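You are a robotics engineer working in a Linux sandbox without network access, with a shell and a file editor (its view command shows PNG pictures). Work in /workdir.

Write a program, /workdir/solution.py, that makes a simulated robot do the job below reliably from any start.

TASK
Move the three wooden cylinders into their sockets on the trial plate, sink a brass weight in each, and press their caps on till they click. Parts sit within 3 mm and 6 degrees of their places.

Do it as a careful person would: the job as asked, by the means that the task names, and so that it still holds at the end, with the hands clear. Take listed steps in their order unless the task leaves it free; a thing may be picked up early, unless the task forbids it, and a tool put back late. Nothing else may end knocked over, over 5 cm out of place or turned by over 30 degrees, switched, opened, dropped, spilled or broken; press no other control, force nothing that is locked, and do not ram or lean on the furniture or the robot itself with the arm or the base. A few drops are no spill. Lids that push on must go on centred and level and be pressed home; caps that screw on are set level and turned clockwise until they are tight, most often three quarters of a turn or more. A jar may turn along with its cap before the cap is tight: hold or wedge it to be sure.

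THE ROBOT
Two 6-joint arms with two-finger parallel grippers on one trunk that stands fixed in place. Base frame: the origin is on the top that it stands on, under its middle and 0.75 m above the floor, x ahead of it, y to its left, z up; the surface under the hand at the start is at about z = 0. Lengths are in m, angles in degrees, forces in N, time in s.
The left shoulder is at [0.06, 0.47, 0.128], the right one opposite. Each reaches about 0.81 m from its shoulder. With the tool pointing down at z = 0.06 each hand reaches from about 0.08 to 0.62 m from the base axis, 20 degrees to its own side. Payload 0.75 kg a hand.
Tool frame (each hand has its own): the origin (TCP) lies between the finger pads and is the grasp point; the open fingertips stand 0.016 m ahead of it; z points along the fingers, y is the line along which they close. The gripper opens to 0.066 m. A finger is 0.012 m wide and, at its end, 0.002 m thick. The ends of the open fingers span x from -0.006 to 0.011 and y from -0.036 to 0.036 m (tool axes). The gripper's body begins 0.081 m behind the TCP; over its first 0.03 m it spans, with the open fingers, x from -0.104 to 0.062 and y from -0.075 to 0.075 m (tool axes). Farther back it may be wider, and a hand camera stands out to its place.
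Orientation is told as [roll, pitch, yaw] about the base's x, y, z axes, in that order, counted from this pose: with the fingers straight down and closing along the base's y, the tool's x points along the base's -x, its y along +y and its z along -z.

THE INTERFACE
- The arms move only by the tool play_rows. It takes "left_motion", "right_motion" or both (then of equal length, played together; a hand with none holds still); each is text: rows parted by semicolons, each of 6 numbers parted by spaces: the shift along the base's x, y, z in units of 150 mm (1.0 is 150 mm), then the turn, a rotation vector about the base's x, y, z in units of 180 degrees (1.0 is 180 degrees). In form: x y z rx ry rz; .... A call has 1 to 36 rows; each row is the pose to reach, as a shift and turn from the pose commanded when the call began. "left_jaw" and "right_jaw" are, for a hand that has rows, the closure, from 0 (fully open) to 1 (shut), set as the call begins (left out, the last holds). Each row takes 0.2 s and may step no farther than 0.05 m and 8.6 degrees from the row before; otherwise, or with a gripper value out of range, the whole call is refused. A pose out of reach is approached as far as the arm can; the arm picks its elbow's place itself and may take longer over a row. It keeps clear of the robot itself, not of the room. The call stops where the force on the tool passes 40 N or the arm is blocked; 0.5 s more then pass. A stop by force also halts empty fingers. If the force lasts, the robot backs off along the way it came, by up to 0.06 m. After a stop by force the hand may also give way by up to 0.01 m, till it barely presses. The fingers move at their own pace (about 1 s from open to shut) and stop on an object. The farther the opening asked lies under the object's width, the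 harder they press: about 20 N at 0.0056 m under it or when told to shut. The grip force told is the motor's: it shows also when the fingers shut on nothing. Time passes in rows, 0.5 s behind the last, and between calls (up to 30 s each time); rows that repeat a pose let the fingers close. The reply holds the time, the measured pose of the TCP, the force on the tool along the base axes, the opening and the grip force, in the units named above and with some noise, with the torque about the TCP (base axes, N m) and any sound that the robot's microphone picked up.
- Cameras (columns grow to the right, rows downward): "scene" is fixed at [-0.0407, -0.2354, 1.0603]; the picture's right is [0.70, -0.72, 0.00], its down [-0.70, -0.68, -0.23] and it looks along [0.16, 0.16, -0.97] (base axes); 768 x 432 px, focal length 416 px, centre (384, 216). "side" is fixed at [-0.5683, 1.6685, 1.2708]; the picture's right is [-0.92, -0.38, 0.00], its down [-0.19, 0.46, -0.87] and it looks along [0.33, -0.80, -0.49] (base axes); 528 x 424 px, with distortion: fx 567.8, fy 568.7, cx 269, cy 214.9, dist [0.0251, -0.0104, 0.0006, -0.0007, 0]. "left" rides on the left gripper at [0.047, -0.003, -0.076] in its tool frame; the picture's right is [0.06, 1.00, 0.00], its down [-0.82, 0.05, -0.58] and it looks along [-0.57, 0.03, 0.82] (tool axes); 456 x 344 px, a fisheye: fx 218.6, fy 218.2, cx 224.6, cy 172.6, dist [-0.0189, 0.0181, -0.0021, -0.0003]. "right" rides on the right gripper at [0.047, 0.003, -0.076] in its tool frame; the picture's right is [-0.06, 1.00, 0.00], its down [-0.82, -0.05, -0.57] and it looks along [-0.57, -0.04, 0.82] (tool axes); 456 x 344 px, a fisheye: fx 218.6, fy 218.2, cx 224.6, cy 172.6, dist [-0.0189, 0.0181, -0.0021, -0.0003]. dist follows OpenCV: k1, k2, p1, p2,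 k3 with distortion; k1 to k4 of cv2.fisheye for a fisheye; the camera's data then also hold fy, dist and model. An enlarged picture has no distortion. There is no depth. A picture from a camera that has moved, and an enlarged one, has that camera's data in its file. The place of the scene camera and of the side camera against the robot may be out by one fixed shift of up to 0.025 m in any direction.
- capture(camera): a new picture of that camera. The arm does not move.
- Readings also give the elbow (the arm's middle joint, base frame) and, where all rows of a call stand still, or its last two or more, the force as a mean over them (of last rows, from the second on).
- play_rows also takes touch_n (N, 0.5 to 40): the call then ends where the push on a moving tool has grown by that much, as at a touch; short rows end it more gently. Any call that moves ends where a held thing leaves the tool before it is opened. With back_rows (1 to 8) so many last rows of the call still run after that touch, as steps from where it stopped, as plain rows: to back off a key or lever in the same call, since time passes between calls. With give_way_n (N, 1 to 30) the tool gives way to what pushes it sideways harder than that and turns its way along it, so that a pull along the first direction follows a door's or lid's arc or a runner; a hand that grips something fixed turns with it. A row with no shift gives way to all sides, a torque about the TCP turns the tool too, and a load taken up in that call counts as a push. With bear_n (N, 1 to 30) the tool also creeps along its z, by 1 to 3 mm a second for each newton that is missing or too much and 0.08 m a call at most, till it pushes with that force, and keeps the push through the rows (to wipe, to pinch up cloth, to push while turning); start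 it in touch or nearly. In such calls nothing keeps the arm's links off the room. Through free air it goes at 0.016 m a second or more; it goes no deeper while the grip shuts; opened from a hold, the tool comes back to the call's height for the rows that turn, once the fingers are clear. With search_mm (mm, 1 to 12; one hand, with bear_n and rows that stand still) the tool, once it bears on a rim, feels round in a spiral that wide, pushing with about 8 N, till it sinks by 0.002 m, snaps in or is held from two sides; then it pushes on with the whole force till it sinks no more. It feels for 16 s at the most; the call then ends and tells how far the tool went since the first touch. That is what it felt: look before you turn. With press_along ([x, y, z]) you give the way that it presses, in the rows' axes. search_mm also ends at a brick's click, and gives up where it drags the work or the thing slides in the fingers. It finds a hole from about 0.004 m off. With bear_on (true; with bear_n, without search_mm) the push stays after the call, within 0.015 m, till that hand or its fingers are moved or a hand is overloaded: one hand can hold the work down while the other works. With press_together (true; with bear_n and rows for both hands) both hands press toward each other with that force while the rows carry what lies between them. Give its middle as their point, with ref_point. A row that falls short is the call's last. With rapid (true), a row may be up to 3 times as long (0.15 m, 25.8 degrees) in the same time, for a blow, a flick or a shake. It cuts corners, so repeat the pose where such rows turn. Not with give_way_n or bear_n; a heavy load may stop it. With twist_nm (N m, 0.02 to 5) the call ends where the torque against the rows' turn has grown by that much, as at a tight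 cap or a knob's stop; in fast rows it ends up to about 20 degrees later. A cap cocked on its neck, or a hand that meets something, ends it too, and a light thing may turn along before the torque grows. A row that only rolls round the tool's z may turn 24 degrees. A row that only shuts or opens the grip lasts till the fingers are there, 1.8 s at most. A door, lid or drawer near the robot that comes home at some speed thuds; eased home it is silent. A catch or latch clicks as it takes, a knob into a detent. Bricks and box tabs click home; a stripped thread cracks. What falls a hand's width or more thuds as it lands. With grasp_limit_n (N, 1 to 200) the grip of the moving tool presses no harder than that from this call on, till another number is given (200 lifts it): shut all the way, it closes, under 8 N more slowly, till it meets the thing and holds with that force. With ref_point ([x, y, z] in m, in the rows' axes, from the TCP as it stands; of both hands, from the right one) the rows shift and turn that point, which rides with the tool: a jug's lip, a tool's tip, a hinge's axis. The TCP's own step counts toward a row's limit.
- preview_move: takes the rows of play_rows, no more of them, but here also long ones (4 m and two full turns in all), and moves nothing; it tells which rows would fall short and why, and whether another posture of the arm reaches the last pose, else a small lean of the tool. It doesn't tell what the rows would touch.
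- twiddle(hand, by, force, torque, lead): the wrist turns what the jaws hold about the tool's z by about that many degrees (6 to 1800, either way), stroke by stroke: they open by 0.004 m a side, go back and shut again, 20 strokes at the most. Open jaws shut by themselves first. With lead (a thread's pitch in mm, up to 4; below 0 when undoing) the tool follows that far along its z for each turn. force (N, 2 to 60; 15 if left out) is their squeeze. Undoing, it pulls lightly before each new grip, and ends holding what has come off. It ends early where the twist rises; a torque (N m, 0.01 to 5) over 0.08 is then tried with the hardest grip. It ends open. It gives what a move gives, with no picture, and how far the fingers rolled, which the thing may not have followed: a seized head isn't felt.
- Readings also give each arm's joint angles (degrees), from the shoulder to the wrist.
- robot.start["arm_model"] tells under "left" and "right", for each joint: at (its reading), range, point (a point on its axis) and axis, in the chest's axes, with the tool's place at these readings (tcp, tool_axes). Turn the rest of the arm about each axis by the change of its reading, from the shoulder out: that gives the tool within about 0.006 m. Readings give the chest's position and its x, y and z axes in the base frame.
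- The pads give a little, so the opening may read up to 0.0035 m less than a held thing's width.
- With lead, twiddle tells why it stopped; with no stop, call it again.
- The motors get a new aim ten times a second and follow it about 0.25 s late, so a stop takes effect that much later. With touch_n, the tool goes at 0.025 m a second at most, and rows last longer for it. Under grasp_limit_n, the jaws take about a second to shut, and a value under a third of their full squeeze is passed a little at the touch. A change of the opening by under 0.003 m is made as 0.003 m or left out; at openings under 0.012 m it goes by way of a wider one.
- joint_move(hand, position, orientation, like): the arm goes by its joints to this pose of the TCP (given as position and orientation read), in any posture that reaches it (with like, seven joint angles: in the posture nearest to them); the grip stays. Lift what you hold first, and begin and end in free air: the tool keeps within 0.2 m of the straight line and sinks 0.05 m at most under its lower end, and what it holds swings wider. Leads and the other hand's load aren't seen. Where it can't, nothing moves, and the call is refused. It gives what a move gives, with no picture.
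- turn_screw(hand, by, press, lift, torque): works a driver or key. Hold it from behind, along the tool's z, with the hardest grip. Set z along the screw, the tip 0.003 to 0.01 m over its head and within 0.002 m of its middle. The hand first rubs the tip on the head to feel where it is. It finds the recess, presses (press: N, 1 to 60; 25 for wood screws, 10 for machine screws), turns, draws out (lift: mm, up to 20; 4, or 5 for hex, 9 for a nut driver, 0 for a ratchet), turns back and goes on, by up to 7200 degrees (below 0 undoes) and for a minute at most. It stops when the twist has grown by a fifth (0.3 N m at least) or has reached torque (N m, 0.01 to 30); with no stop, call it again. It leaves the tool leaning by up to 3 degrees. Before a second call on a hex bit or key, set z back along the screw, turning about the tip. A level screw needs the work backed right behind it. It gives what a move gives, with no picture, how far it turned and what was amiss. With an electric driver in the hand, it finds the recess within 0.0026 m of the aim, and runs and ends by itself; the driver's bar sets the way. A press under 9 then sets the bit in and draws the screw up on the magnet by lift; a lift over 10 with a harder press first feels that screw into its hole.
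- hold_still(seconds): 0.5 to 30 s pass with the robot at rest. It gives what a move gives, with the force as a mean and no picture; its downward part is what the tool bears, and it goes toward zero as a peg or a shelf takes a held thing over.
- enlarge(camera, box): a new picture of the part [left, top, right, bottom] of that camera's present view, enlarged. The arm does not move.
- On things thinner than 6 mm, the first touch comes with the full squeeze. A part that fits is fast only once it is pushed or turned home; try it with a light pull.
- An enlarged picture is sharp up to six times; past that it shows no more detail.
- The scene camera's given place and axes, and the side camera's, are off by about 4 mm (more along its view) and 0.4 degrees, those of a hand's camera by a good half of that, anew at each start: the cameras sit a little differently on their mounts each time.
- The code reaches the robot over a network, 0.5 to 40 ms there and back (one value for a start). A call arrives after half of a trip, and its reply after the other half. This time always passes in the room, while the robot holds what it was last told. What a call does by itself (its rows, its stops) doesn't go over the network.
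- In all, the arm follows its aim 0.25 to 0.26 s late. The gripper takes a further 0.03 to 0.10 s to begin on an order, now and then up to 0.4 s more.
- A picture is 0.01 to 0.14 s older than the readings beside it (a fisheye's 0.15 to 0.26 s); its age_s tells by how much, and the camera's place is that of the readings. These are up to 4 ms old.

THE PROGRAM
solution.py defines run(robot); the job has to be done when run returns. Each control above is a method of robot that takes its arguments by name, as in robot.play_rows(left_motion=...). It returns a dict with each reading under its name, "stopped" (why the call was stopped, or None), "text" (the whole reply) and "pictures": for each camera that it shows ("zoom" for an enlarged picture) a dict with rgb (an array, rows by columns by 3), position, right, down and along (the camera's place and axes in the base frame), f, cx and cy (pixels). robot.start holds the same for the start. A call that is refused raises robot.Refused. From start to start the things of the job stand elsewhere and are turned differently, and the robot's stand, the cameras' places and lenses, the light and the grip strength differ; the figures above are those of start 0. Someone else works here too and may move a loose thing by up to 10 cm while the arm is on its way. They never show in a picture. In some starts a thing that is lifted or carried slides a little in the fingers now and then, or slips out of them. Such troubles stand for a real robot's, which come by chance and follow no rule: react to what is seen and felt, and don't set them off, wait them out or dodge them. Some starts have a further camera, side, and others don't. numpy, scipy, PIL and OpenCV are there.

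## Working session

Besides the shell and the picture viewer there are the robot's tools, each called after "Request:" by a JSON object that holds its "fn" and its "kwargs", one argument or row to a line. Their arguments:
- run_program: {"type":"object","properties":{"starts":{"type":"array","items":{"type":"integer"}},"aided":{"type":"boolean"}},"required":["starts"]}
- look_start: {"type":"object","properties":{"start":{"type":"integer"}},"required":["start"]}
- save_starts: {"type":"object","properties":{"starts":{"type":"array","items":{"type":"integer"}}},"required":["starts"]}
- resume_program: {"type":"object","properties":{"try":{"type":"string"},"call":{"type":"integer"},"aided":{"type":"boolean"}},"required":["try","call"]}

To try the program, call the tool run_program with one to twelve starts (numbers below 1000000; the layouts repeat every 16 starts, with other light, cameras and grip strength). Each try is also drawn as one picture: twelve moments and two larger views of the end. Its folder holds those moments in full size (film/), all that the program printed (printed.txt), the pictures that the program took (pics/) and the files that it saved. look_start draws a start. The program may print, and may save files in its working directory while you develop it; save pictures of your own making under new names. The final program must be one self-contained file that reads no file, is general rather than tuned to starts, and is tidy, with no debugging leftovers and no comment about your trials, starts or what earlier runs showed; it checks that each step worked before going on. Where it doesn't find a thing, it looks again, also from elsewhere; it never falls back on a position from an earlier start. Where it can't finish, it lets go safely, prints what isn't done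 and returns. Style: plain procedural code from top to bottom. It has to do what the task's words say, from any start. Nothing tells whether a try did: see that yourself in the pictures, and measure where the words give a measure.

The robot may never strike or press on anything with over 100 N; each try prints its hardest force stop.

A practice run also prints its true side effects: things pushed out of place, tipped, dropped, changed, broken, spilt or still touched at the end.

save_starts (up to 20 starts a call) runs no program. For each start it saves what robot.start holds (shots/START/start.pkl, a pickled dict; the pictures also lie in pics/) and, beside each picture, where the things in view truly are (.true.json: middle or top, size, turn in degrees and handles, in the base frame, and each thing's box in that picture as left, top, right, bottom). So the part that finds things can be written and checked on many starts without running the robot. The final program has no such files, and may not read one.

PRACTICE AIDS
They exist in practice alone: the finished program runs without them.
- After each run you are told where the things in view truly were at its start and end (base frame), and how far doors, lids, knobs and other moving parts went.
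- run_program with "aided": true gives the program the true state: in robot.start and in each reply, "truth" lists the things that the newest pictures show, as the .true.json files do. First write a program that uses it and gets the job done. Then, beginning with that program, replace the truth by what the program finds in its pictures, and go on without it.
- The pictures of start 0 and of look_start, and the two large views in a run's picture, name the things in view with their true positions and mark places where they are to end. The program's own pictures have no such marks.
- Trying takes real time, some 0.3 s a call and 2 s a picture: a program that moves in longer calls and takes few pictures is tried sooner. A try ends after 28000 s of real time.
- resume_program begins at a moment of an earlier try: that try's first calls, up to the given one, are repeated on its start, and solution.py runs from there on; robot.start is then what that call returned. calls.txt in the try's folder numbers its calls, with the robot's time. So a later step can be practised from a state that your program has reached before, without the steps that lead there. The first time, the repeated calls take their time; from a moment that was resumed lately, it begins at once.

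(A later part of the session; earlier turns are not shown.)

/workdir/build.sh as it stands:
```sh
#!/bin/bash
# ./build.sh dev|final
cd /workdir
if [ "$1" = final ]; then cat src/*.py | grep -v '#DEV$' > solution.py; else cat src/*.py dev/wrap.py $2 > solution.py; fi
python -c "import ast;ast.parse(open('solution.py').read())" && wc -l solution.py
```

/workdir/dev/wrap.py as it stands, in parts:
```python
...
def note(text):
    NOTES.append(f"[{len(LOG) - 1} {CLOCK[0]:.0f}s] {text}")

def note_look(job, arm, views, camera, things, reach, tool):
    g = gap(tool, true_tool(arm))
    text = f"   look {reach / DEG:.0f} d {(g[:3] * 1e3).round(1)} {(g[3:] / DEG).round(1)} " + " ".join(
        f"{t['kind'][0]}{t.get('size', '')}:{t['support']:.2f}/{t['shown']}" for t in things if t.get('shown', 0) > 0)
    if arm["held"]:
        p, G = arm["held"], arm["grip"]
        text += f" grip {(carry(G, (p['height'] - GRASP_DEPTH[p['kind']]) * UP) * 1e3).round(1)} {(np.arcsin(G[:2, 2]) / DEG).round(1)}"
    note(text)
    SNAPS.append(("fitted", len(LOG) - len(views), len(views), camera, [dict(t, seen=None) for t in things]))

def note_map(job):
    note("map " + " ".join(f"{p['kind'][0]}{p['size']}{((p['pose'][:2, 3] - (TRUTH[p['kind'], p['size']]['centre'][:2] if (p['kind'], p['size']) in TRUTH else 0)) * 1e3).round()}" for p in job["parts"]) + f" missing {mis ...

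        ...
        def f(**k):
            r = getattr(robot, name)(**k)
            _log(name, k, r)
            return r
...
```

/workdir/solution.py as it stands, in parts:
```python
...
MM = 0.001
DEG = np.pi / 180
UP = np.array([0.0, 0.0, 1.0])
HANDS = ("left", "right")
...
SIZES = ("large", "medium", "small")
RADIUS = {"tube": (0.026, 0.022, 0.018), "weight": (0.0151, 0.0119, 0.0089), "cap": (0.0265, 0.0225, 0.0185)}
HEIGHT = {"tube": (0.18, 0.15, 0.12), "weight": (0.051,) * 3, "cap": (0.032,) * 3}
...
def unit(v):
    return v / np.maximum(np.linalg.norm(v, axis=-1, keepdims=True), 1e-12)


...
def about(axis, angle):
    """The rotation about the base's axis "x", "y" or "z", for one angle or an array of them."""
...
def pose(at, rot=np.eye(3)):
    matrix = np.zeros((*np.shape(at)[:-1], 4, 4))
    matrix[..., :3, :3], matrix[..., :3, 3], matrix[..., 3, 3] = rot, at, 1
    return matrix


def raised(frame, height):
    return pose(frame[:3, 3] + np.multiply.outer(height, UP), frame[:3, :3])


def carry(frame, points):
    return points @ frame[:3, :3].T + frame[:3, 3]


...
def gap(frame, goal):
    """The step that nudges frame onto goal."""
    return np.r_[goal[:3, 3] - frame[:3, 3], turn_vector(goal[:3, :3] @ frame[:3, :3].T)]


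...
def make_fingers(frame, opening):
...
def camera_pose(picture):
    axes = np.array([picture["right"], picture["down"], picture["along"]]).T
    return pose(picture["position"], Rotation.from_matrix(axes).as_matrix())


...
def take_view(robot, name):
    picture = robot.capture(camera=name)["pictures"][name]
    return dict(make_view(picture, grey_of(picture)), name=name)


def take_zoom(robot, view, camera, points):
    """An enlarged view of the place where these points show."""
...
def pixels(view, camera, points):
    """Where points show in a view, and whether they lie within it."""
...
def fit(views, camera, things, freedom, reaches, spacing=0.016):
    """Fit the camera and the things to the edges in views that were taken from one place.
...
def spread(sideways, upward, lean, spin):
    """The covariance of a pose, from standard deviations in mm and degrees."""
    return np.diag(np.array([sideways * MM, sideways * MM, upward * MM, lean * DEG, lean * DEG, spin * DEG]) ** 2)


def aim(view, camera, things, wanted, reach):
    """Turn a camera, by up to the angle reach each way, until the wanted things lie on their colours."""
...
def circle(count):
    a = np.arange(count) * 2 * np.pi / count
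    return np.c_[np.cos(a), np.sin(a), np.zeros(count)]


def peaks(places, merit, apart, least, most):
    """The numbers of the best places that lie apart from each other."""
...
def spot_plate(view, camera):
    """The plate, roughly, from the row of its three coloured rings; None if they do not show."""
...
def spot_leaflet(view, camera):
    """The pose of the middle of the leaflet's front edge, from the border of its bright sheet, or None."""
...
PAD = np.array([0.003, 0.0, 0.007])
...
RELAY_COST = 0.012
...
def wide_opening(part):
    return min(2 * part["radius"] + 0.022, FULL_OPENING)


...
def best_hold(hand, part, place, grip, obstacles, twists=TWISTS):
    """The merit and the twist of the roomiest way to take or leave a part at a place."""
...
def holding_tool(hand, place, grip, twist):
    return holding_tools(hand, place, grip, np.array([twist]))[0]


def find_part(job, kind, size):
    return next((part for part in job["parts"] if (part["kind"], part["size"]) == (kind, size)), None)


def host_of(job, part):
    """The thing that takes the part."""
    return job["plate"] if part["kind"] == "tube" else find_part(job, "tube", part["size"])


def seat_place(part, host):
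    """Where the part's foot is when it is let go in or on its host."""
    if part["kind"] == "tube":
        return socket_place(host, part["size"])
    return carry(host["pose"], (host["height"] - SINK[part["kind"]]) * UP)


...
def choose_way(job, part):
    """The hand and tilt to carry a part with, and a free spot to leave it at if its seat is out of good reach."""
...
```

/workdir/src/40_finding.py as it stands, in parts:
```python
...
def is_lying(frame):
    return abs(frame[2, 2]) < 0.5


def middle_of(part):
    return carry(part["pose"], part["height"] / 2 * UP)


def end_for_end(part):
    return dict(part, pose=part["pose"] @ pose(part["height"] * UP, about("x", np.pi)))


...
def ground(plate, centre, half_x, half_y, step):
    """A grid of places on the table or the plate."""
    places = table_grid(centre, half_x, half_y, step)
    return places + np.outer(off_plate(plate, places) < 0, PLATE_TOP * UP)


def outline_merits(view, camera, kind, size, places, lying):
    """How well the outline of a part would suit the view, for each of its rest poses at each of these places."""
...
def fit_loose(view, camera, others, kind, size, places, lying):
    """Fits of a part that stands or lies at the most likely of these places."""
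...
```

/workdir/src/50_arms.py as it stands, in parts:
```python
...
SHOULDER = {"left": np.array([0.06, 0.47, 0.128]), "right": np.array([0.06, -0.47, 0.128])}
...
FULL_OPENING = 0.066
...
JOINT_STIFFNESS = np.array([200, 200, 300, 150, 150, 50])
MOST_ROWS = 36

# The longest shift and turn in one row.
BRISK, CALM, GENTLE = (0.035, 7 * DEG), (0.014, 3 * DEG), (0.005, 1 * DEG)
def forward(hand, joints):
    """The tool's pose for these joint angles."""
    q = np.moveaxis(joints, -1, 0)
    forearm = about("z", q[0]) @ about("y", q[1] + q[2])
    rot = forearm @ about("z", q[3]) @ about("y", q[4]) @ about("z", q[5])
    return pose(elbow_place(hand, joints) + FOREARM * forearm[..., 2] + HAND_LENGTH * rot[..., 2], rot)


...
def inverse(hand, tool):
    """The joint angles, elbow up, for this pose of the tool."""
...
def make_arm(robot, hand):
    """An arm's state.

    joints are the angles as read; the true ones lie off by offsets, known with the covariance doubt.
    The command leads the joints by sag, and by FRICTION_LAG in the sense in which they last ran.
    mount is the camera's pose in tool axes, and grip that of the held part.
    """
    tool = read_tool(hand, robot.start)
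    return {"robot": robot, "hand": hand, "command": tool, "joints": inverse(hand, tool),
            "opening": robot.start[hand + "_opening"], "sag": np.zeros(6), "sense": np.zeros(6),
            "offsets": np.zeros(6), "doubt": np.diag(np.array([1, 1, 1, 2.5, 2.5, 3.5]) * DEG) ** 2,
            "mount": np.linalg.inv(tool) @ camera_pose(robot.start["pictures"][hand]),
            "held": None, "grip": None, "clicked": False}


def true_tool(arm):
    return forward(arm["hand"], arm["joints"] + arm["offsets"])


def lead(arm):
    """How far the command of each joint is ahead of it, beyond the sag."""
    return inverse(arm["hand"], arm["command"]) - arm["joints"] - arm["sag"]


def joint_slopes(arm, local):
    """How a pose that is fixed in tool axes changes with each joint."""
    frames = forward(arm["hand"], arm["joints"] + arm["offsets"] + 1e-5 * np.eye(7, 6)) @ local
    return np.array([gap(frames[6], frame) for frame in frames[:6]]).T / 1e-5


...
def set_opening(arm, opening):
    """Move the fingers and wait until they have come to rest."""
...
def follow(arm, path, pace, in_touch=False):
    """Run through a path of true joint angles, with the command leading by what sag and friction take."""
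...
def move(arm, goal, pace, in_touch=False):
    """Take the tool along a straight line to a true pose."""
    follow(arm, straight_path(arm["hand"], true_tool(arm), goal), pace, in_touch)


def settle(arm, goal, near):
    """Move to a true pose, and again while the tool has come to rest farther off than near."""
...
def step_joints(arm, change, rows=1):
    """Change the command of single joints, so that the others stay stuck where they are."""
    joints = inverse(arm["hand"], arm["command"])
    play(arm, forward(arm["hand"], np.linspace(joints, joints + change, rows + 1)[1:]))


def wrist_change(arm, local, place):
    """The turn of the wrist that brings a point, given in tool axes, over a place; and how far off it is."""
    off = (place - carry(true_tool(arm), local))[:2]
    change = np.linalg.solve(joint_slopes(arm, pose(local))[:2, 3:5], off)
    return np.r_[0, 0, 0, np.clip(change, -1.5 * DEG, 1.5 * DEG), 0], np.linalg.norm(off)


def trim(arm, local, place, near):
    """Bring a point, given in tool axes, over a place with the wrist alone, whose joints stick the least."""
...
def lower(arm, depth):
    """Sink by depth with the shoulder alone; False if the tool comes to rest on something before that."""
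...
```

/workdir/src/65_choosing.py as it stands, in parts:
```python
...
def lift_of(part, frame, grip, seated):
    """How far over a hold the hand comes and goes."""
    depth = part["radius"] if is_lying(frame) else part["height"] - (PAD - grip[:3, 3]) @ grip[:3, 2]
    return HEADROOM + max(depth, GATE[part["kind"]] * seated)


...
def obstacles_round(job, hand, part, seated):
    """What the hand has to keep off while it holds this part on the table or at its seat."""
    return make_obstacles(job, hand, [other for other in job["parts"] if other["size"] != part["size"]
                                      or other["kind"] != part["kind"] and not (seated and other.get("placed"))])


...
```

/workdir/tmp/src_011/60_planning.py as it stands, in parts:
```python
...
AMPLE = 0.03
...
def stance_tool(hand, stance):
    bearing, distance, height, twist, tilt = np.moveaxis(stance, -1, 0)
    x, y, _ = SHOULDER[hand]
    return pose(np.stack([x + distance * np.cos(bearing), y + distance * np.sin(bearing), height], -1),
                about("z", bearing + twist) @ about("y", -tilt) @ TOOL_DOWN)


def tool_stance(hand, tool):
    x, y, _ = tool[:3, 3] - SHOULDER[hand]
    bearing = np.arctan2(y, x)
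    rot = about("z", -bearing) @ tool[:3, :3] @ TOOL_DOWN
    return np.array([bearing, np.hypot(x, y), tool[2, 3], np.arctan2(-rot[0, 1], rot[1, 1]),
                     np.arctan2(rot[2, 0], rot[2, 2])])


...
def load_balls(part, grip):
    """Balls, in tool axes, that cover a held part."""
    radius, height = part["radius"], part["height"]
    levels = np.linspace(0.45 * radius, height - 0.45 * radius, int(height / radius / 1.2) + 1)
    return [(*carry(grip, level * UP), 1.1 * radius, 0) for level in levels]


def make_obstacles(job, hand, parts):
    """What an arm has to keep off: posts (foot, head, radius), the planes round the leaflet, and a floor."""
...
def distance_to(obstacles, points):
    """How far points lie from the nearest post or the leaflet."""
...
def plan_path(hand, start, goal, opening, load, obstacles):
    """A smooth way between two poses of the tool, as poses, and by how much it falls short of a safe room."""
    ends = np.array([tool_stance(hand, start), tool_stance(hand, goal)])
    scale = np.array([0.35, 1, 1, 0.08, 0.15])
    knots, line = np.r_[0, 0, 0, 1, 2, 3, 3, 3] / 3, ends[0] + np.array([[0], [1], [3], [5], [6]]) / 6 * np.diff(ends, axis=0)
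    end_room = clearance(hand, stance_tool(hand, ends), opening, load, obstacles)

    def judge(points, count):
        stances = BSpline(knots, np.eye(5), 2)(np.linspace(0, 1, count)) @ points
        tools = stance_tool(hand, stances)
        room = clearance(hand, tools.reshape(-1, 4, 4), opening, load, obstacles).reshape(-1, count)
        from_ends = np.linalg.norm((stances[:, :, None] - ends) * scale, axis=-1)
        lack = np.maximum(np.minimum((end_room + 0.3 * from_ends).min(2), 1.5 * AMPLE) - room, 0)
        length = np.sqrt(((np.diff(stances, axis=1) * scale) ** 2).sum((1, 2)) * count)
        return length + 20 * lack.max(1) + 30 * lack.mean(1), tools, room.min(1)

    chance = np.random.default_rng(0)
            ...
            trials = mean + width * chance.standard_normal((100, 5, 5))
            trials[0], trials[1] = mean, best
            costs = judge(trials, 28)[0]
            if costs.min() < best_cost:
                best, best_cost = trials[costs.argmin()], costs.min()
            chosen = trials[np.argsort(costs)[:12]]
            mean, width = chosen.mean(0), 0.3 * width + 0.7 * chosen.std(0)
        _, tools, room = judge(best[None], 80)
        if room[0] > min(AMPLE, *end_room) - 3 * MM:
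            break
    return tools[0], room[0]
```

```bash
cd /workdir && python - <<'E'
p='src/50_arms.py';s=open(p).read()
s=s.replace('"doubt": np.diag(np.array([1, 1, 1, 2.5, 2.5, 3.5]) * DEG) ** 2,','"doubt": FIRST_DOUBT,')
s=s.replace('MOST_ROWS = 36\n','FIRST_DOUBT = np.diag(np.array([1, 1, 1, 2.5, 2.5, 3.5]) * DEG) ** 2\nMOST_ROWS = 36\n')
open(p,'w').write(s)
E
cat > src/70_looking.py <<'E'
# ---------------------------------------------------------------- looking and mapping

PARKED = np.array([0.0, 0.22, 0.32, 0.0, 0.0])
VANTAGES = np.array([(50, 0.3, 0.3, 0, -10), (90, 0.26, 0.3, 0, -10), (60, 0.36, 0.29, 140, 0), (10, 0.3, 0.3, 0, -15)])
LANDMARK, LOOSE, IN_FINGERS = spread(2, 0.05, 0.02, 0.5), spread(4, 0.05, 0.02, 3), spread(3, 3, 2, 2)
REACHES = (0.05, 0.03, 0.02, 0.012, 0.008)
SURE = 0.55


def name_of(kind, size):
    return f"{SIZES[size]} {'cylinder' if kind == 'tube' else kind}"


def surround(place, radius, low, high):
    """Points round an upright cylinder."""
    return np.vstack([place + radius * circle(12) + z * UP for z in (low, high)])


def missing_parts(job, kinds=RADIUS):
    return [(kind, size) for kind in kinds for size in range(3) if not find_part(job, kind, size)]


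def forget(job, part):
    """Take a part off the map, and note where it was last."""
    job["parts"] = [other for other in job["parts"] if other is not part]
    job["lost"][part["kind"], part["size"]] = middle_of(part)


def travel(job, arm, goal):
    """Take the tool to a true pose on a way that is clear of everything."""
    hand, held = arm["hand"], arm["held"]
    obstacles = make_obstacles(job, hand, [part for part in job["parts"] if part is not held])
    obstacles["floor"] = max((HEIGHT["tube"][size] + 0.015 for _, size in missing_parts(job, ["tube"])), default=0)
    load = load_balls(held, arm["grip"]) if held else ()
    tools, room = plan_path(hand, true_tool(arm), goal, arm["opening"], load, obstacles)
    note(f"travel {arm['hand']} to {goal[:3, 3].round(3)} room {(room[[0, room.argmin(), -1]] * 1e3).round()}")  #DEV
    if room.min() < min(room[0], 0) - 4 * MM:
        raise RuntimeError(f"there is no clear way for the {hand} arm")
    follow(arm, inverse(hand, tools), BRISK)


def park(job, arm):
    goal = stance_tool(arm["hand"], PARKED)
    if np.linalg.norm(gap(true_tool(arm), goal)[:3]) > 1.5 * AMPLE:
        travel(job, arm, goal)


def use_arm(job, hand):
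    """Park the other arm and give this one."""
    park(job, job["arms"][HANDS[hand == "left"]])
    return job["arms"][hand]


def withdraw(arm):
    """Park an arm before anything is known: up, back along itself, and round."""
    start = tool_stance(arm["hand"], true_tool(arm))
    risen = np.array([start[0], start[1] - 0.04, max(start[2], 0.25), *start[3:]])
    drawn = np.array([0.9 * start[0], 0.26, 0.31, *(0.7 * start[3:])])
    stances = np.vstack([np.linspace(a, b, 8) for a, b in ((start, risen), (risen, drawn), (drawn, PARKED))])
    follow(arm, inverse(arm["hand"], stance_tool(arm["hand"], stances)), BRISK)


def locate(job, arm, views, doubt):
    """Fit a hand's camera, whose pose has the covariance doubt, and copies of the plate and the parts to its views."""
    tool = true_tool(arm)
    camera = tool @ arm["mount"]
    copies = [dict(thing, shown=0, support=0.0, seen=None, in_hand=thing is arm["held"])
              for thing in (job["plate"], *job["parts"])]
    things, freedom, resting = [], {"camera": doubt}, []
    for thing in copies:
        outline = surround(np.zeros(3), thing.get("radius", 0.1) + 0.02, 0, thing.get("height", 0))
        if thing["in_hand"] or pixels(views[0], camera, carry(thing["pose"], outline))[1].any():
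            fixed = thing["kind"] == "plate" or thing.get("placed")
            freedom[len(things)] = IN_FINGERS if thing["in_hand"] else LANDMARK if fixed else LOOSE
            resting += [len(things)] * (not thing["in_hand"])
            things.append(thing)
    things.append(make_fingers(tool, arm["opening"]))
    reach = min(2 * np.sqrt(np.trace(doubt[3:, 3:]) + np.trace(doubt[:3, :3]) / 0.3 ** 2), 14 * DEG)
    if reach > 2 * DEG and resting:
        aimed = aim(views[0], camera, things, resting, reach)
        for thing in things:
            if thing["in_hand"]:
                thing["pose"] = aimed @ np.linalg.inv(camera) @ thing["pose"]
        camera = aimed
    if len(freedom) > 1:
        camera, doubt = fit(views, camera, things, freedom, REACHES)
    return {"camera": camera, "doubt": doubt, "copies": copies, "things": things,
            "shown": sum(things[n]["shown"] for n in resting),
            "found": sum(things[n]["shown"] * things[n]["support"] for n in resting)}


def refit_held(views, camera, part, things, tool):
    """Where a held part fits poorly, try whether it has slid or swung between the fingers."""
    others, start = [thing for thing in things if thing is not part], part["pose"]
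    hinge = tool @ pose(PAD)
    for swung, slid in product((0, -15, 15, -30, 30), (0, 7, 14, 21, 28, -7)):
        if part["support"] > (SURE if swung else 0.85):
            break
        frame = hinge @ pose((0, 0, 0), about("y", swung * DEG)) @ np.linalg.inv(hinge) @ start @ pose(-slid * MM * UP)
        trial = dict(part, pose=frame)
        fit(views, camera, [trial, *others], {0: IN_FINGERS}, REACHES)
        if trial["support"] > part["support"] + 0.08:
            part.update(trial)


def look(job, arm, detail=None, map_doubt=0.5):
    """Fit what the hand's camera shows, with an enlarged view of the points detail, and give the whole view.

    This corrects the arm's offsets and the grip; the plate and each part get their fitted copy as "seen".
    """
    tool, held = true_tool(arm), arm["held"]
    views = [take_view(job["robot"], arm["hand"])]
    if detail is not None:
        views.append(take_zoom(job["robot"], views[0], tool @ arm["mount"], detail))
    if held:
        held["pose"] = tool @ arm["grip"]
    slopes = joint_slopes(arm, arm["mount"])
    best = locate(job, arm, views, slopes @ arm["doubt"] @ slopes.T + spread(map_doubt, 0.5, 0.1, 0.1))
    if best["found"] < SURE * best["shown"]:
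        anew = locate(job, arm, views, slopes @ FIRST_DOUBT @ slopes.T + spread(5, 5, 0.1, 0.1))
        if anew["found"] > 1.3 * best["found"] and anew["copies"][0]["support"] * anew["copies"][0]["shown"] > 20:
            best = anew
    for thing, copy in zip((job["plate"], *job["parts"]), best["copies"]):
        thing["seen"] = copy
    seen_tool = best["camera"] @ np.linalg.inv(arm["mount"])
    if best["found"] > max(15, 0.3 * best["shown"]):
        arm["offsets"] = inverse(arm["hand"], seen_tool) - arm["joints"]
        arm["doubt"] = np.linalg.solve(slopes, np.linalg.solve(slopes, best["doubt"]).T)
    if held:
        refit_held(views, best["camera"], held["seen"], best["things"], seen_tool)
        if held["seen"]["support"] > 0.4:
            arm["grip"] = np.linalg.inv(seen_tool) @ held["seen"]["pose"]
    note_look(job, arm, views, best["camera"], best["things"], 0, tool)  #DEV
    return views[0]


def in_line_with(part, eye, point):
    """Whether the part shows about where a point does."""
    axis = carry(part["pose"], np.outer(np.linspace(0, part["height"], 12), UP)) - eye
    return np.linalg.norm(np.cross(axis, unit(point - eye)), axis=1).min() < part["radius"] + 0.005


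def identify(job, view, camera, blockers, kind, sizes, place):
    """The part of this kind that an enlarged view shows near a place, or None."""
    fallen = [size for size in sizes if (kind, size) in job["lost"]]
    height = HEIGHT[kind][0]
    zoom = take_zoom(job["robot"], view, camera, surround(place, 0.045 + 0.4 * height * bool(fallen), 0, height))
    places, fits = ground(job["plate"], place, 0.03, 0.03, 0.002), []
    for size, lying in [*product(sizes, [False]), *product(fallen, [True])]:
        others = [part for part in job["parts"] if (part["kind"], part["size"]) != (kind, size)]
        fits += [part for part in fit_loose(zoom, camera, [job["plate"], *others, *blockers], kind, size, places, lying)
                 if not any(np.linalg.norm(middle_of(part) - middle_of(other)) < other["radius"] + 0.008 for other in others)]
    part = max(fits, key=lambda part: part["support"], default=None)
    note(f"spot {kind} {place[:2].round(3)} {view['name']} " + " ".join(f"{f['size']}{'L' * int(is_lying(f['pose']))}:{f['support']:.2f}" for f in sorted(fits, key=lambda f: -f["support"])[:4]))  #DEV
    if not part or part["support"] < SURE:
        return None
    if kind == "weight" and is_lying(part["pose"]):
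        return part if (middle_of(part) - job["lost"][kind, part["size"]]) @ part["pose"][:3, 2] > 0 else end_for_end(part)
    return part


def spot_parts(job, view, camera, blockers=()):
    """Bring the map up to date with the loose parts that a view shows where none is expected."""
    places = ground(job["plate"], (0.27, 0), 0.42, 0.62, 0.003)
    places = places[distance_to(make_obstacles(job, "left", []), places + 0.015 * UP) > -0.01]
    taken = [part for part in job["parts"] if part.get("placed")] + [arm["held"] for arm in job["arms"].values() if arm["held"]]
    for kind, lying in product(RADIUS, (False, True)):
        sizes = [size for size in range(3) if not any(part is find_part(job, kind, size) for part in taken)]
        sought = [size for size in sizes if not lying or (kind, size) in job["lost"]]
        if not sought:
            continue
        merit = np.max([outline_merits(view, camera, kind, size, places, lying).max(0) for size in sought], axis=0)
        for n in peaks(places, merit, 0.025, 0.35, 10):
            centre = places[n] + UP * (RADIUS[kind][1] if lying else 0.6 * HEIGHT[kind][2])
            if merit[n] < 0.65 and not missing_parts(job, [kind]):
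                break
            if any(in_line_with(part, camera[:3, 3], centre) for part in job["parts"] if part["kind"] == kind):
                continue
            part = identify(job, view, camera, blockers, kind, sizes, places[n])
            known = part and find_part(job, kind, part["size"])
            if known and part["support"] > 0.75:
                around = np.linalg.norm((places - middle_of(known))[:, :2], axis=1) < 0.015
                if merit[around].max(initial=0) < 0.6 * merit[n] or known["support"] < part["support"] - 0.15:
                    forget(job, known)
                    known = None
            if part and not known:
                job["parts"].append(part)
                job["lost"].pop((kind, part["size"]), None)


def survey(job):
    spot_parts(job, take_view(job["robot"], "scene"), job["scene"])


def look_round(job, arm):
    """Look for missing parts with a hand's camera, and then with the scene camera."""
    view = look(job, arm)
    spot_parts(job, view, true_tool(arm) @ arm["mount"], [make_fingers(true_tool(arm), arm["opening"])])
    if missing_parts(job):
        survey(job)


def search(job, kinds):
    """Look from one place after another while a part of these kinds is missing."""
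    for hand in HANDS:
        if missing_parts(job, kinds):
            use_arm(job, hand)
            survey(job)
    for vantage, hand in product(VANTAGES, HANDS):
        if missing_parts(job, kinds):
            arm, inward = use_arm(job, hand), -np.sign(SHOULDER[hand][1]) * DEG
            set_opening(arm, FULL_OPENING)
            travel(job, arm, stance_tool(hand, vantage * (inward, 1, 1, inward, DEG)))
            look_round(job, arm)


def map_table(job):
    """Find the plate, the leaflet and the parts with the scene camera."""
    robot = job["robot"]
    view, camera = take_view(robot, "scene"), camera_pose(robot.start["pictures"]["scene"])
    plate = spot_plate(view, camera)
    if plate is None:
        raise RuntimeError("the trial plate is not in sight")
    zoom = take_zoom(robot, view, camera, carry(plate["pose"], 1.15 * plate["solids"][0]["corners"]))
    camera, _ = fit([zoom], camera, [plate], {"camera": spread(0.01, 15, 0.01, 0.01), 0: spread(20, 0.01, 0.01, 5)},
                    (0.012, 0.008, 0.005, 0.003, 0.002), 0.005)
    leaflet = spot_leaflet(view, camera)
    note(f"plate {plate['pose'][:3, 3].round(3)} {plate['support']:.2f} leaflet {None if leaflet is None else leaflet[:3, 3].round(3)}")  #DEV
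    if leaflet is None:
        leaflet = plate["pose"] @ pose((0.13, 0, 0))
    job.update(plate=plate, leaflet=leaflet, scene=camera)
    spot_parts(job, view, camera)


def get_bearings(job, arm, shift_map):
    """Look at the plate from above, to learn the arm's offsets and how its camera sits toward the fingers."""
    hand = arm["hand"]
    stance = tool_stance(hand, pose(job["plate"]["pose"][:3, 3]))
    travel(job, arm, stance_tool(hand, np.array([stance[0], stance[1] - 0.16, 0.26, 0, 0])))
    look(job, arm, map_doubt=15 if shift_map else 5)
    view = look(job, arm, map_doubt=3)
    if job["plate"]["seen"]["support"] < 0.4:
        raise RuntimeError(f"the {hand} hand's camera does not show the plate")
    camera, fingers = true_tool(arm) @ arm["mount"], make_fingers(true_tool(arm), arm["opening"])
    fit([view], camera, [fingers], {0: spread(3, 3, 0.15, 0.15)}, (0.08, *REACHES))
    note(f"fingers {fingers['support']:.2f} {fingers['shown']} {(gap(arm['mount'], np.linalg.inv(fingers['pose']) @ camera) * 1e3).round(1)}")  #DEV
    if fingers["support"] > 0.4:
        arm["mount"] = np.linalg.inv(fingers["pose"]) @ camera
    tool = camera @ np.linalg.inv(arm["mount"])
    if shift_map:
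        shift = pose(gap(tool, forward(hand, arm["joints"]))[:3] * [1, 1, 0])
        note(f"shift {shift[:3, 3].round(4)}")  #DEV
        for thing in (job["plate"], *job["parts"]):
            thing["pose"] = shift @ thing["pose"]
        job.update(leaflet=shift @ job["leaflet"], scene=shift @ job["scene"])
        tool = shift @ tool
    arm["offsets"] = inverse(hand, tool) - arm["joints"]
    if missing_parts(job):
        look_round(job, arm)


E
cat > src/80_job.py <<'E'
# ---------------------------------------------------------------- handling the parts

TIP = np.array([0.003, 0.0, 0.016])
HIGH_HOVER, LOW_HOVER = 0.011, 0.005
PUSH_STEP, HARDEST_PUSH = 5, 28
MOST_TROUBLES = 8


def pick_up(job, arm, part, grip):
    """Take a part in this grip and lift it."""
    name = name_of(part["kind"], part["size"])
    _, spin = best_hold(arm["hand"], part, part["pose"], grip, obstacles_round(job, arm["hand"], part, False), False)
    lift = lift_of(part, part["pose"], grip, False)
    set_opening(arm, wide_opening(part))
    travel(job, arm, raised(holding_tool(part["pose"], grip, spin), lift))
    heights, height = [lift - HEADROOM + HIGH_HOVER + (TIP - PAD)[2], 0], None
    for attempt in range(8):
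        look(job, arm)
        if part["seen"]["support"] < (SURE if height is None else 0.4):
            raise RuntimeError(f"the {name} is not where it was")
        part["pose"] = part["seen"]["pose"]
        goal = holding_tool(part["pose"], grip, spin)
        off = gap(true_tool(arm), raised(goal, height or 0))
        note(f"  pick off {(off / np.repeat([MM, DEG], 3)).round(1)}")  #DEV
        if height is None or max(np.hypot(*off[:2]), abs(off[2])) < (3 + attempt / 2) * MM:
            if not heights:
                break
            height = heights.pop(0)
        settle(arm, raised(goal, height), 3 * MM)
    else:
        raise RuntimeError(f"the hand does not get to the {name}")
    trim(arm, PAD, carry(goal, PAD), 0.7 * MM)
    grip = np.linalg.inv(true_tool(arm)) @ part["pose"]
    set_opening(arm, 0)
    note(f"  opening {arm['opening']} for {2 * part['radius']}")  #DEV
    if not -0.004 < arm["opening"] - 2 * part["radius"] < 0.002:
        raise RuntimeError(f"the fingers have not closed on the {name}")
    arm.update(held=part, grip=grip, source=middle_of(part) * [1, 1, 0], clicked=False)
    move(arm, raised(true_tool(arm), lift), CALM)
    look(job, arm)


def sight_place(job, arm, spot, detail):
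    """Look again, and give the place that the held part's foot is to go to: its seat as seen, or else the spot."""
    part = arm["held"]
    if spot is not None:
        look(job, arm)
        return spot
    host = host_of(job, part)
    mouth = seat_place(part, host) + MOUTH[part["kind"]] * UP
    look(job, arm, surround(mouth, part["radius"] + 0.014, -0.015, 0.06) if detail else None)
    if host["seen"]["support"] < 0.4:
        raise RuntimeError(f"the seat of the {name_of(part['kind'], part['size'])} does not show")
    return seat_place(part, host["seen"])


def hover(job, arm, spin, spot, place, height):
    """Hold the part upright with its foot this high over its place, and give that place as last seen."""
    for attempt in range(6):
        settle(arm, holding_tool(pose(place + height * UP), arm["grip"], spin), 2.5 * MM)
        trim(arm, arm["grip"][:3, 3], place, 1.5 * MM)
        place = sight_place(job, arm, spot, True)
        held = true_tool(arm) @ arm["grip"]
        off, lean = held[:3, 3] - place - height * UP, np.hypot(*held[:2, 2])
        note(f"  hover {height * 1e3:.0f} off {(off * 1e3).round(1)} lean {lean / DEG:.1f}")  #DEV
        if arm["clicked"] or max(np.hypot(*off[:2]) / (3 * MM), abs(off[2]) / (4 * MM), lean / (2 * DEG)) < 1 + attempt / 8:
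            return place
    raise RuntimeError(f"the {arm['hand']} hand does not come to rest over its place")


def enter(job, arm, spin, place):
    """Bring the held part's foot through the mouth of its seat, and give the seat's place as last seen."""
    kind = arm["held"]["kind"]
    for aside in (np.zeros(3), np.zeros(3), *(1.5 * MM * circle(4))):
        place = hover(job, arm, spin, None, place, MOUTH[kind] + LOW_HOVER)
        foot = arm["grip"][:3, 3]
        trim(arm, foot, place + aside, 0.5 * MM)
        entered = lower(arm, (carry(true_tool(arm), foot) - place)[2] - MOUTH[kind] + 4 * MM)
        note(f"  lower {entered} {((carry(true_tool(arm), foot) - place - MOUTH[kind] * UP) * 1e3).round(1)}")  #DEV
        if entered or arm["clicked"]:
            return place
    raise RuntimeError(f"the {name_of(kind, arm['held']['size'])} does not go into its seat")


def press(arm, local, place):
    """Push a point, given in tool axes, down over a place, harder step by step and one step past the cap's click."""
    lowest = carry(true_tool(arm), local)[2] - 8 * MM
    for _ in range(8):
        clicked = arm["clicked"]
        give = -PUSH_STEP * joint_slopes(arm, pose(local))[2] / JOINT_STIFFNESS
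        step_joints(arm, give + 0.7 * wrist_change(arm, local, place)[0], 2)
        note(f"  push {arm['push']}: {((carry(true_tool(arm), local) - place) * 1e3).round(1)} lead {(lead(arm) / DEG).round(1)}")  #DEV
        if clicked or arm["push"] > HARDEST_PUSH or carry(true_tool(arm), local)[2] < lowest:
            break


def set_down(job, arm, spot):
    """Carry the held part to a spot on the table, or without one to its seat, and let it go there."""
    hand, part = arm["hand"], arm["held"]
    kind, seated = part["kind"], spot is None
    frame = pose(seat_place(part, host_of(job, part)) if seated else spot)
    _, spin = best_hold(hand, part, frame, arm["grip"], obstacles_round(job, hand, part, seated), seated)
    travel(job, arm, raised(holding_tool(frame, arm["grip"], spin), lift_of(part, frame, arm["grip"], seated)))
    place = hover(job, arm, spin, spot, sight_place(job, arm, spot, False), GATE[kind] * seated + HIGH_HOVER)
    if not seated:
        lower(arm, HIGH_HOVER + 0.015)
    else:
        place = enter(job, arm, spin, place)
        under_fingers = (TIP - arm["grip"][:3, 3]) @ arm["grip"][:3, 2] - 3 * MM
        height = max(MOUTH[kind] - under_fingers, 0) if kind == "weight" else 2 * MM
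        move(arm, holding_tool(pose(place + height * UP), arm["grip"], spin), GENTLE, True)
        trim(arm, arm["grip"][:3, 3], place, 2 * MM)
        note(f"  down {((carry(true_tool(arm), arm['grip'][:3, 3]) - place) * 1e3).round(1)} for {height * 1e3:.0f}")  #DEV
        if kind != "weight":
            lower(arm, 0.012)
        if kind == "cap":
            press(arm, arm["grip"][:3, 3], place)
    step_joints(arm, -lead(arm), 2)
    note(f"  rest {((carry(true_tool(arm), arm['grip'][:3, 3]) - place) * 1e3).round(1)}")  #DEV
    let_go(job, arm, part)


def press_from_above(arm, cap):
    """Press a cap that lies on its cylinder with the shut fingertips."""
    start, top = true_tool(arm), carry(cap["seen"]["pose"], cap["height"] * UP)
    set_opening(arm, 0)
    settle(arm, pose(top + 0.012 * UP - start[:3, :3] @ TIP, start[:3, :3]), 3 * MM)
    trim(arm, TIP, top, 1 * MM)
    lower(arm, 0.02)
    press(arm, TIP, top)
    step_joints(arm, -lead(arm), 2)
    move(arm, start, CALM)


def let_go(job, arm, part):
    """Open the fingers, rise, and see whether the part is home or stands under the hand; else it counts as lost."""
    host, seated = host_of(job, part), False
    if arm["held"]:
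        part["pose"] = true_tool(arm) @ arm["grip"]
        seated = np.linalg.norm((middle_of(part) - seat_place(part, host))[:2]) < 0.02
        part["pose"] = pose(seat_place(part, host) if seated else middle_of(part) * [1, 1, 0])
    arm["held"] = None
    set_opening(arm, wide_opening(part))
    top = carry(part["pose"], part["height"] * UP)
    move(arm, raised(true_tool(arm), max(top[2] + HEADROOM - carry(true_tool(arm), TIP)[2], 0)), CALM)
    look(job, arm, surround(top, 0.04, -0.04, 0.01) if seated else None)
    if seated and part["kind"] == "cap" and not arm["clicked"] and part["seen"]["support"] > 0.4:
        press_from_above(arm, part)
        set_opening(arm, wide_opening(part))
        look(job, arm, surround(top, 0.04, -0.04, 0.01))
    off = np.linalg.norm(part["seen"]["pose"][:3, 3] - seat_place(part, host["seen"])) if seated else 0
    note(f"  left: seated {seated} support {part['seen']['support']:.2f} off {off * 1e3:.1f} clicked {arm['clicked']}")  #DEV
    if part["seen"]["support"] < 0.5 or off > 3 * MM:
        forget(job, part)
        look_round(job, arm)
    elif seated:
        part.update(placed=True, clicked=arm["clicked"])
    else:
        part["pose"] = part["seen"]["pose"]


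def recover(job, arm, part):
    """After a trouble with a part: put it back if it is still held, and get the hand clear of it."""
    if arm["held"] and arm["opening"] > part["radius"] and not arm["clicked"]:
        move(arm, raised(true_tool(arm), HEADROOM), CALM)
        set_down(job, arm, arm["source"])
    else:
        let_go(job, arm, part)


def do_step(job, kind):
    """Bring the three parts of a kind home, the one that is easiest to get at first."""
    troubles = 0
    while job["busy"] or sum(part["kind"] == kind and "placed" in part for part in job["parts"]) < 3:
        try:
            if job["busy"]:
                recover(job, *job["busy"])
            else:
                carry_next(job, kind)
            job["busy"] = None
        except RuntimeError as trouble:
            troubles += 1
            print(f"Trouble: {trouble}")
            note(f"TROUBLE {trouble}")  #DEV
            if troubles > MOST_TROUBLES:
                raise


def carry_next(job, kind):
    """Move one loose part of this kind to its seat, or to a spot from where it can get there."""
    survey(job)
    search(job, [kind])
    ways = [choose_way(job, part) for part in job["parts"] if part["kind"] == kind and "placed" not in part]
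    way = max(ways, key=lambda way: way["merit"] - 2 * MM * way["part"]["size"], default=None)
    if way is None:
        raise RuntimeError(f"the {name_of(*missing_parts(job, [kind])[0])} is nowhere to be seen")
    note(f"== {name_of(kind, way['part']['size'])} {way['hand']} tilt {-np.arcsin(way['grip'][0, 2]) / DEG:.0f} merit {way['merit'] * 1e3:.0f} spot {way['spot']}")  #DEV
    if way["merit"] < -RELAY_COST:
        raise RuntimeError(f"the {name_of(kind, way['part']['size'])} is out of reach")
    arm = use_arm(job, way["hand"])
    job["busy"] = arm, way["part"]
    pick_up(job, arm, way["part"], way["grip"])
    survey(job)
    set_down(job, arm, way["spot"])


def run(robot):
    job = {"robot": robot, "arms": {hand: make_arm(robot, hand) for hand in HANDS}, "parts": [], "lost": {}, "busy": None}
    for arm in job["arms"].values():
        withdraw(arm)
    map_table(job)
    for hand in HANDS:
        get_bearings(job, use_arm(job, hand), hand == HANDS[0])
    search(job, RADIUS)
    note_map(job)  #DEV
    for kind in RADIUS:
        do_step(job, kind)
    for arm in job["arms"].values():
        park(job, arm)
E
python - <<'E'
p='/workdir/src/60_planning.py';s=open(p).read()
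s=s.replace('"""A smooth way between two poses of the tool, as poses, and by how much it falls short of a safe room."""','"""A smooth way between two poses of the tool, as poses, and the room that the arm has at each."""')
s=s.replace('tools, room.min(1)\n','tools, room\n').replace('if room[0] > min(AMPLE','if room.min() > min(AMPLE')
open(p,'w').write(s)
p='/workdir/dev/wrap.py';s=open(p).read()
s=s.replace('look {reach / DEG:.0f} d','look')
open(p,'w').write(s)
E
./build.sh dev; python -m pyflakes solution.py 2>&1 | head
```

```text
1595 solution.py
python3.13: No module named pyflakes
```

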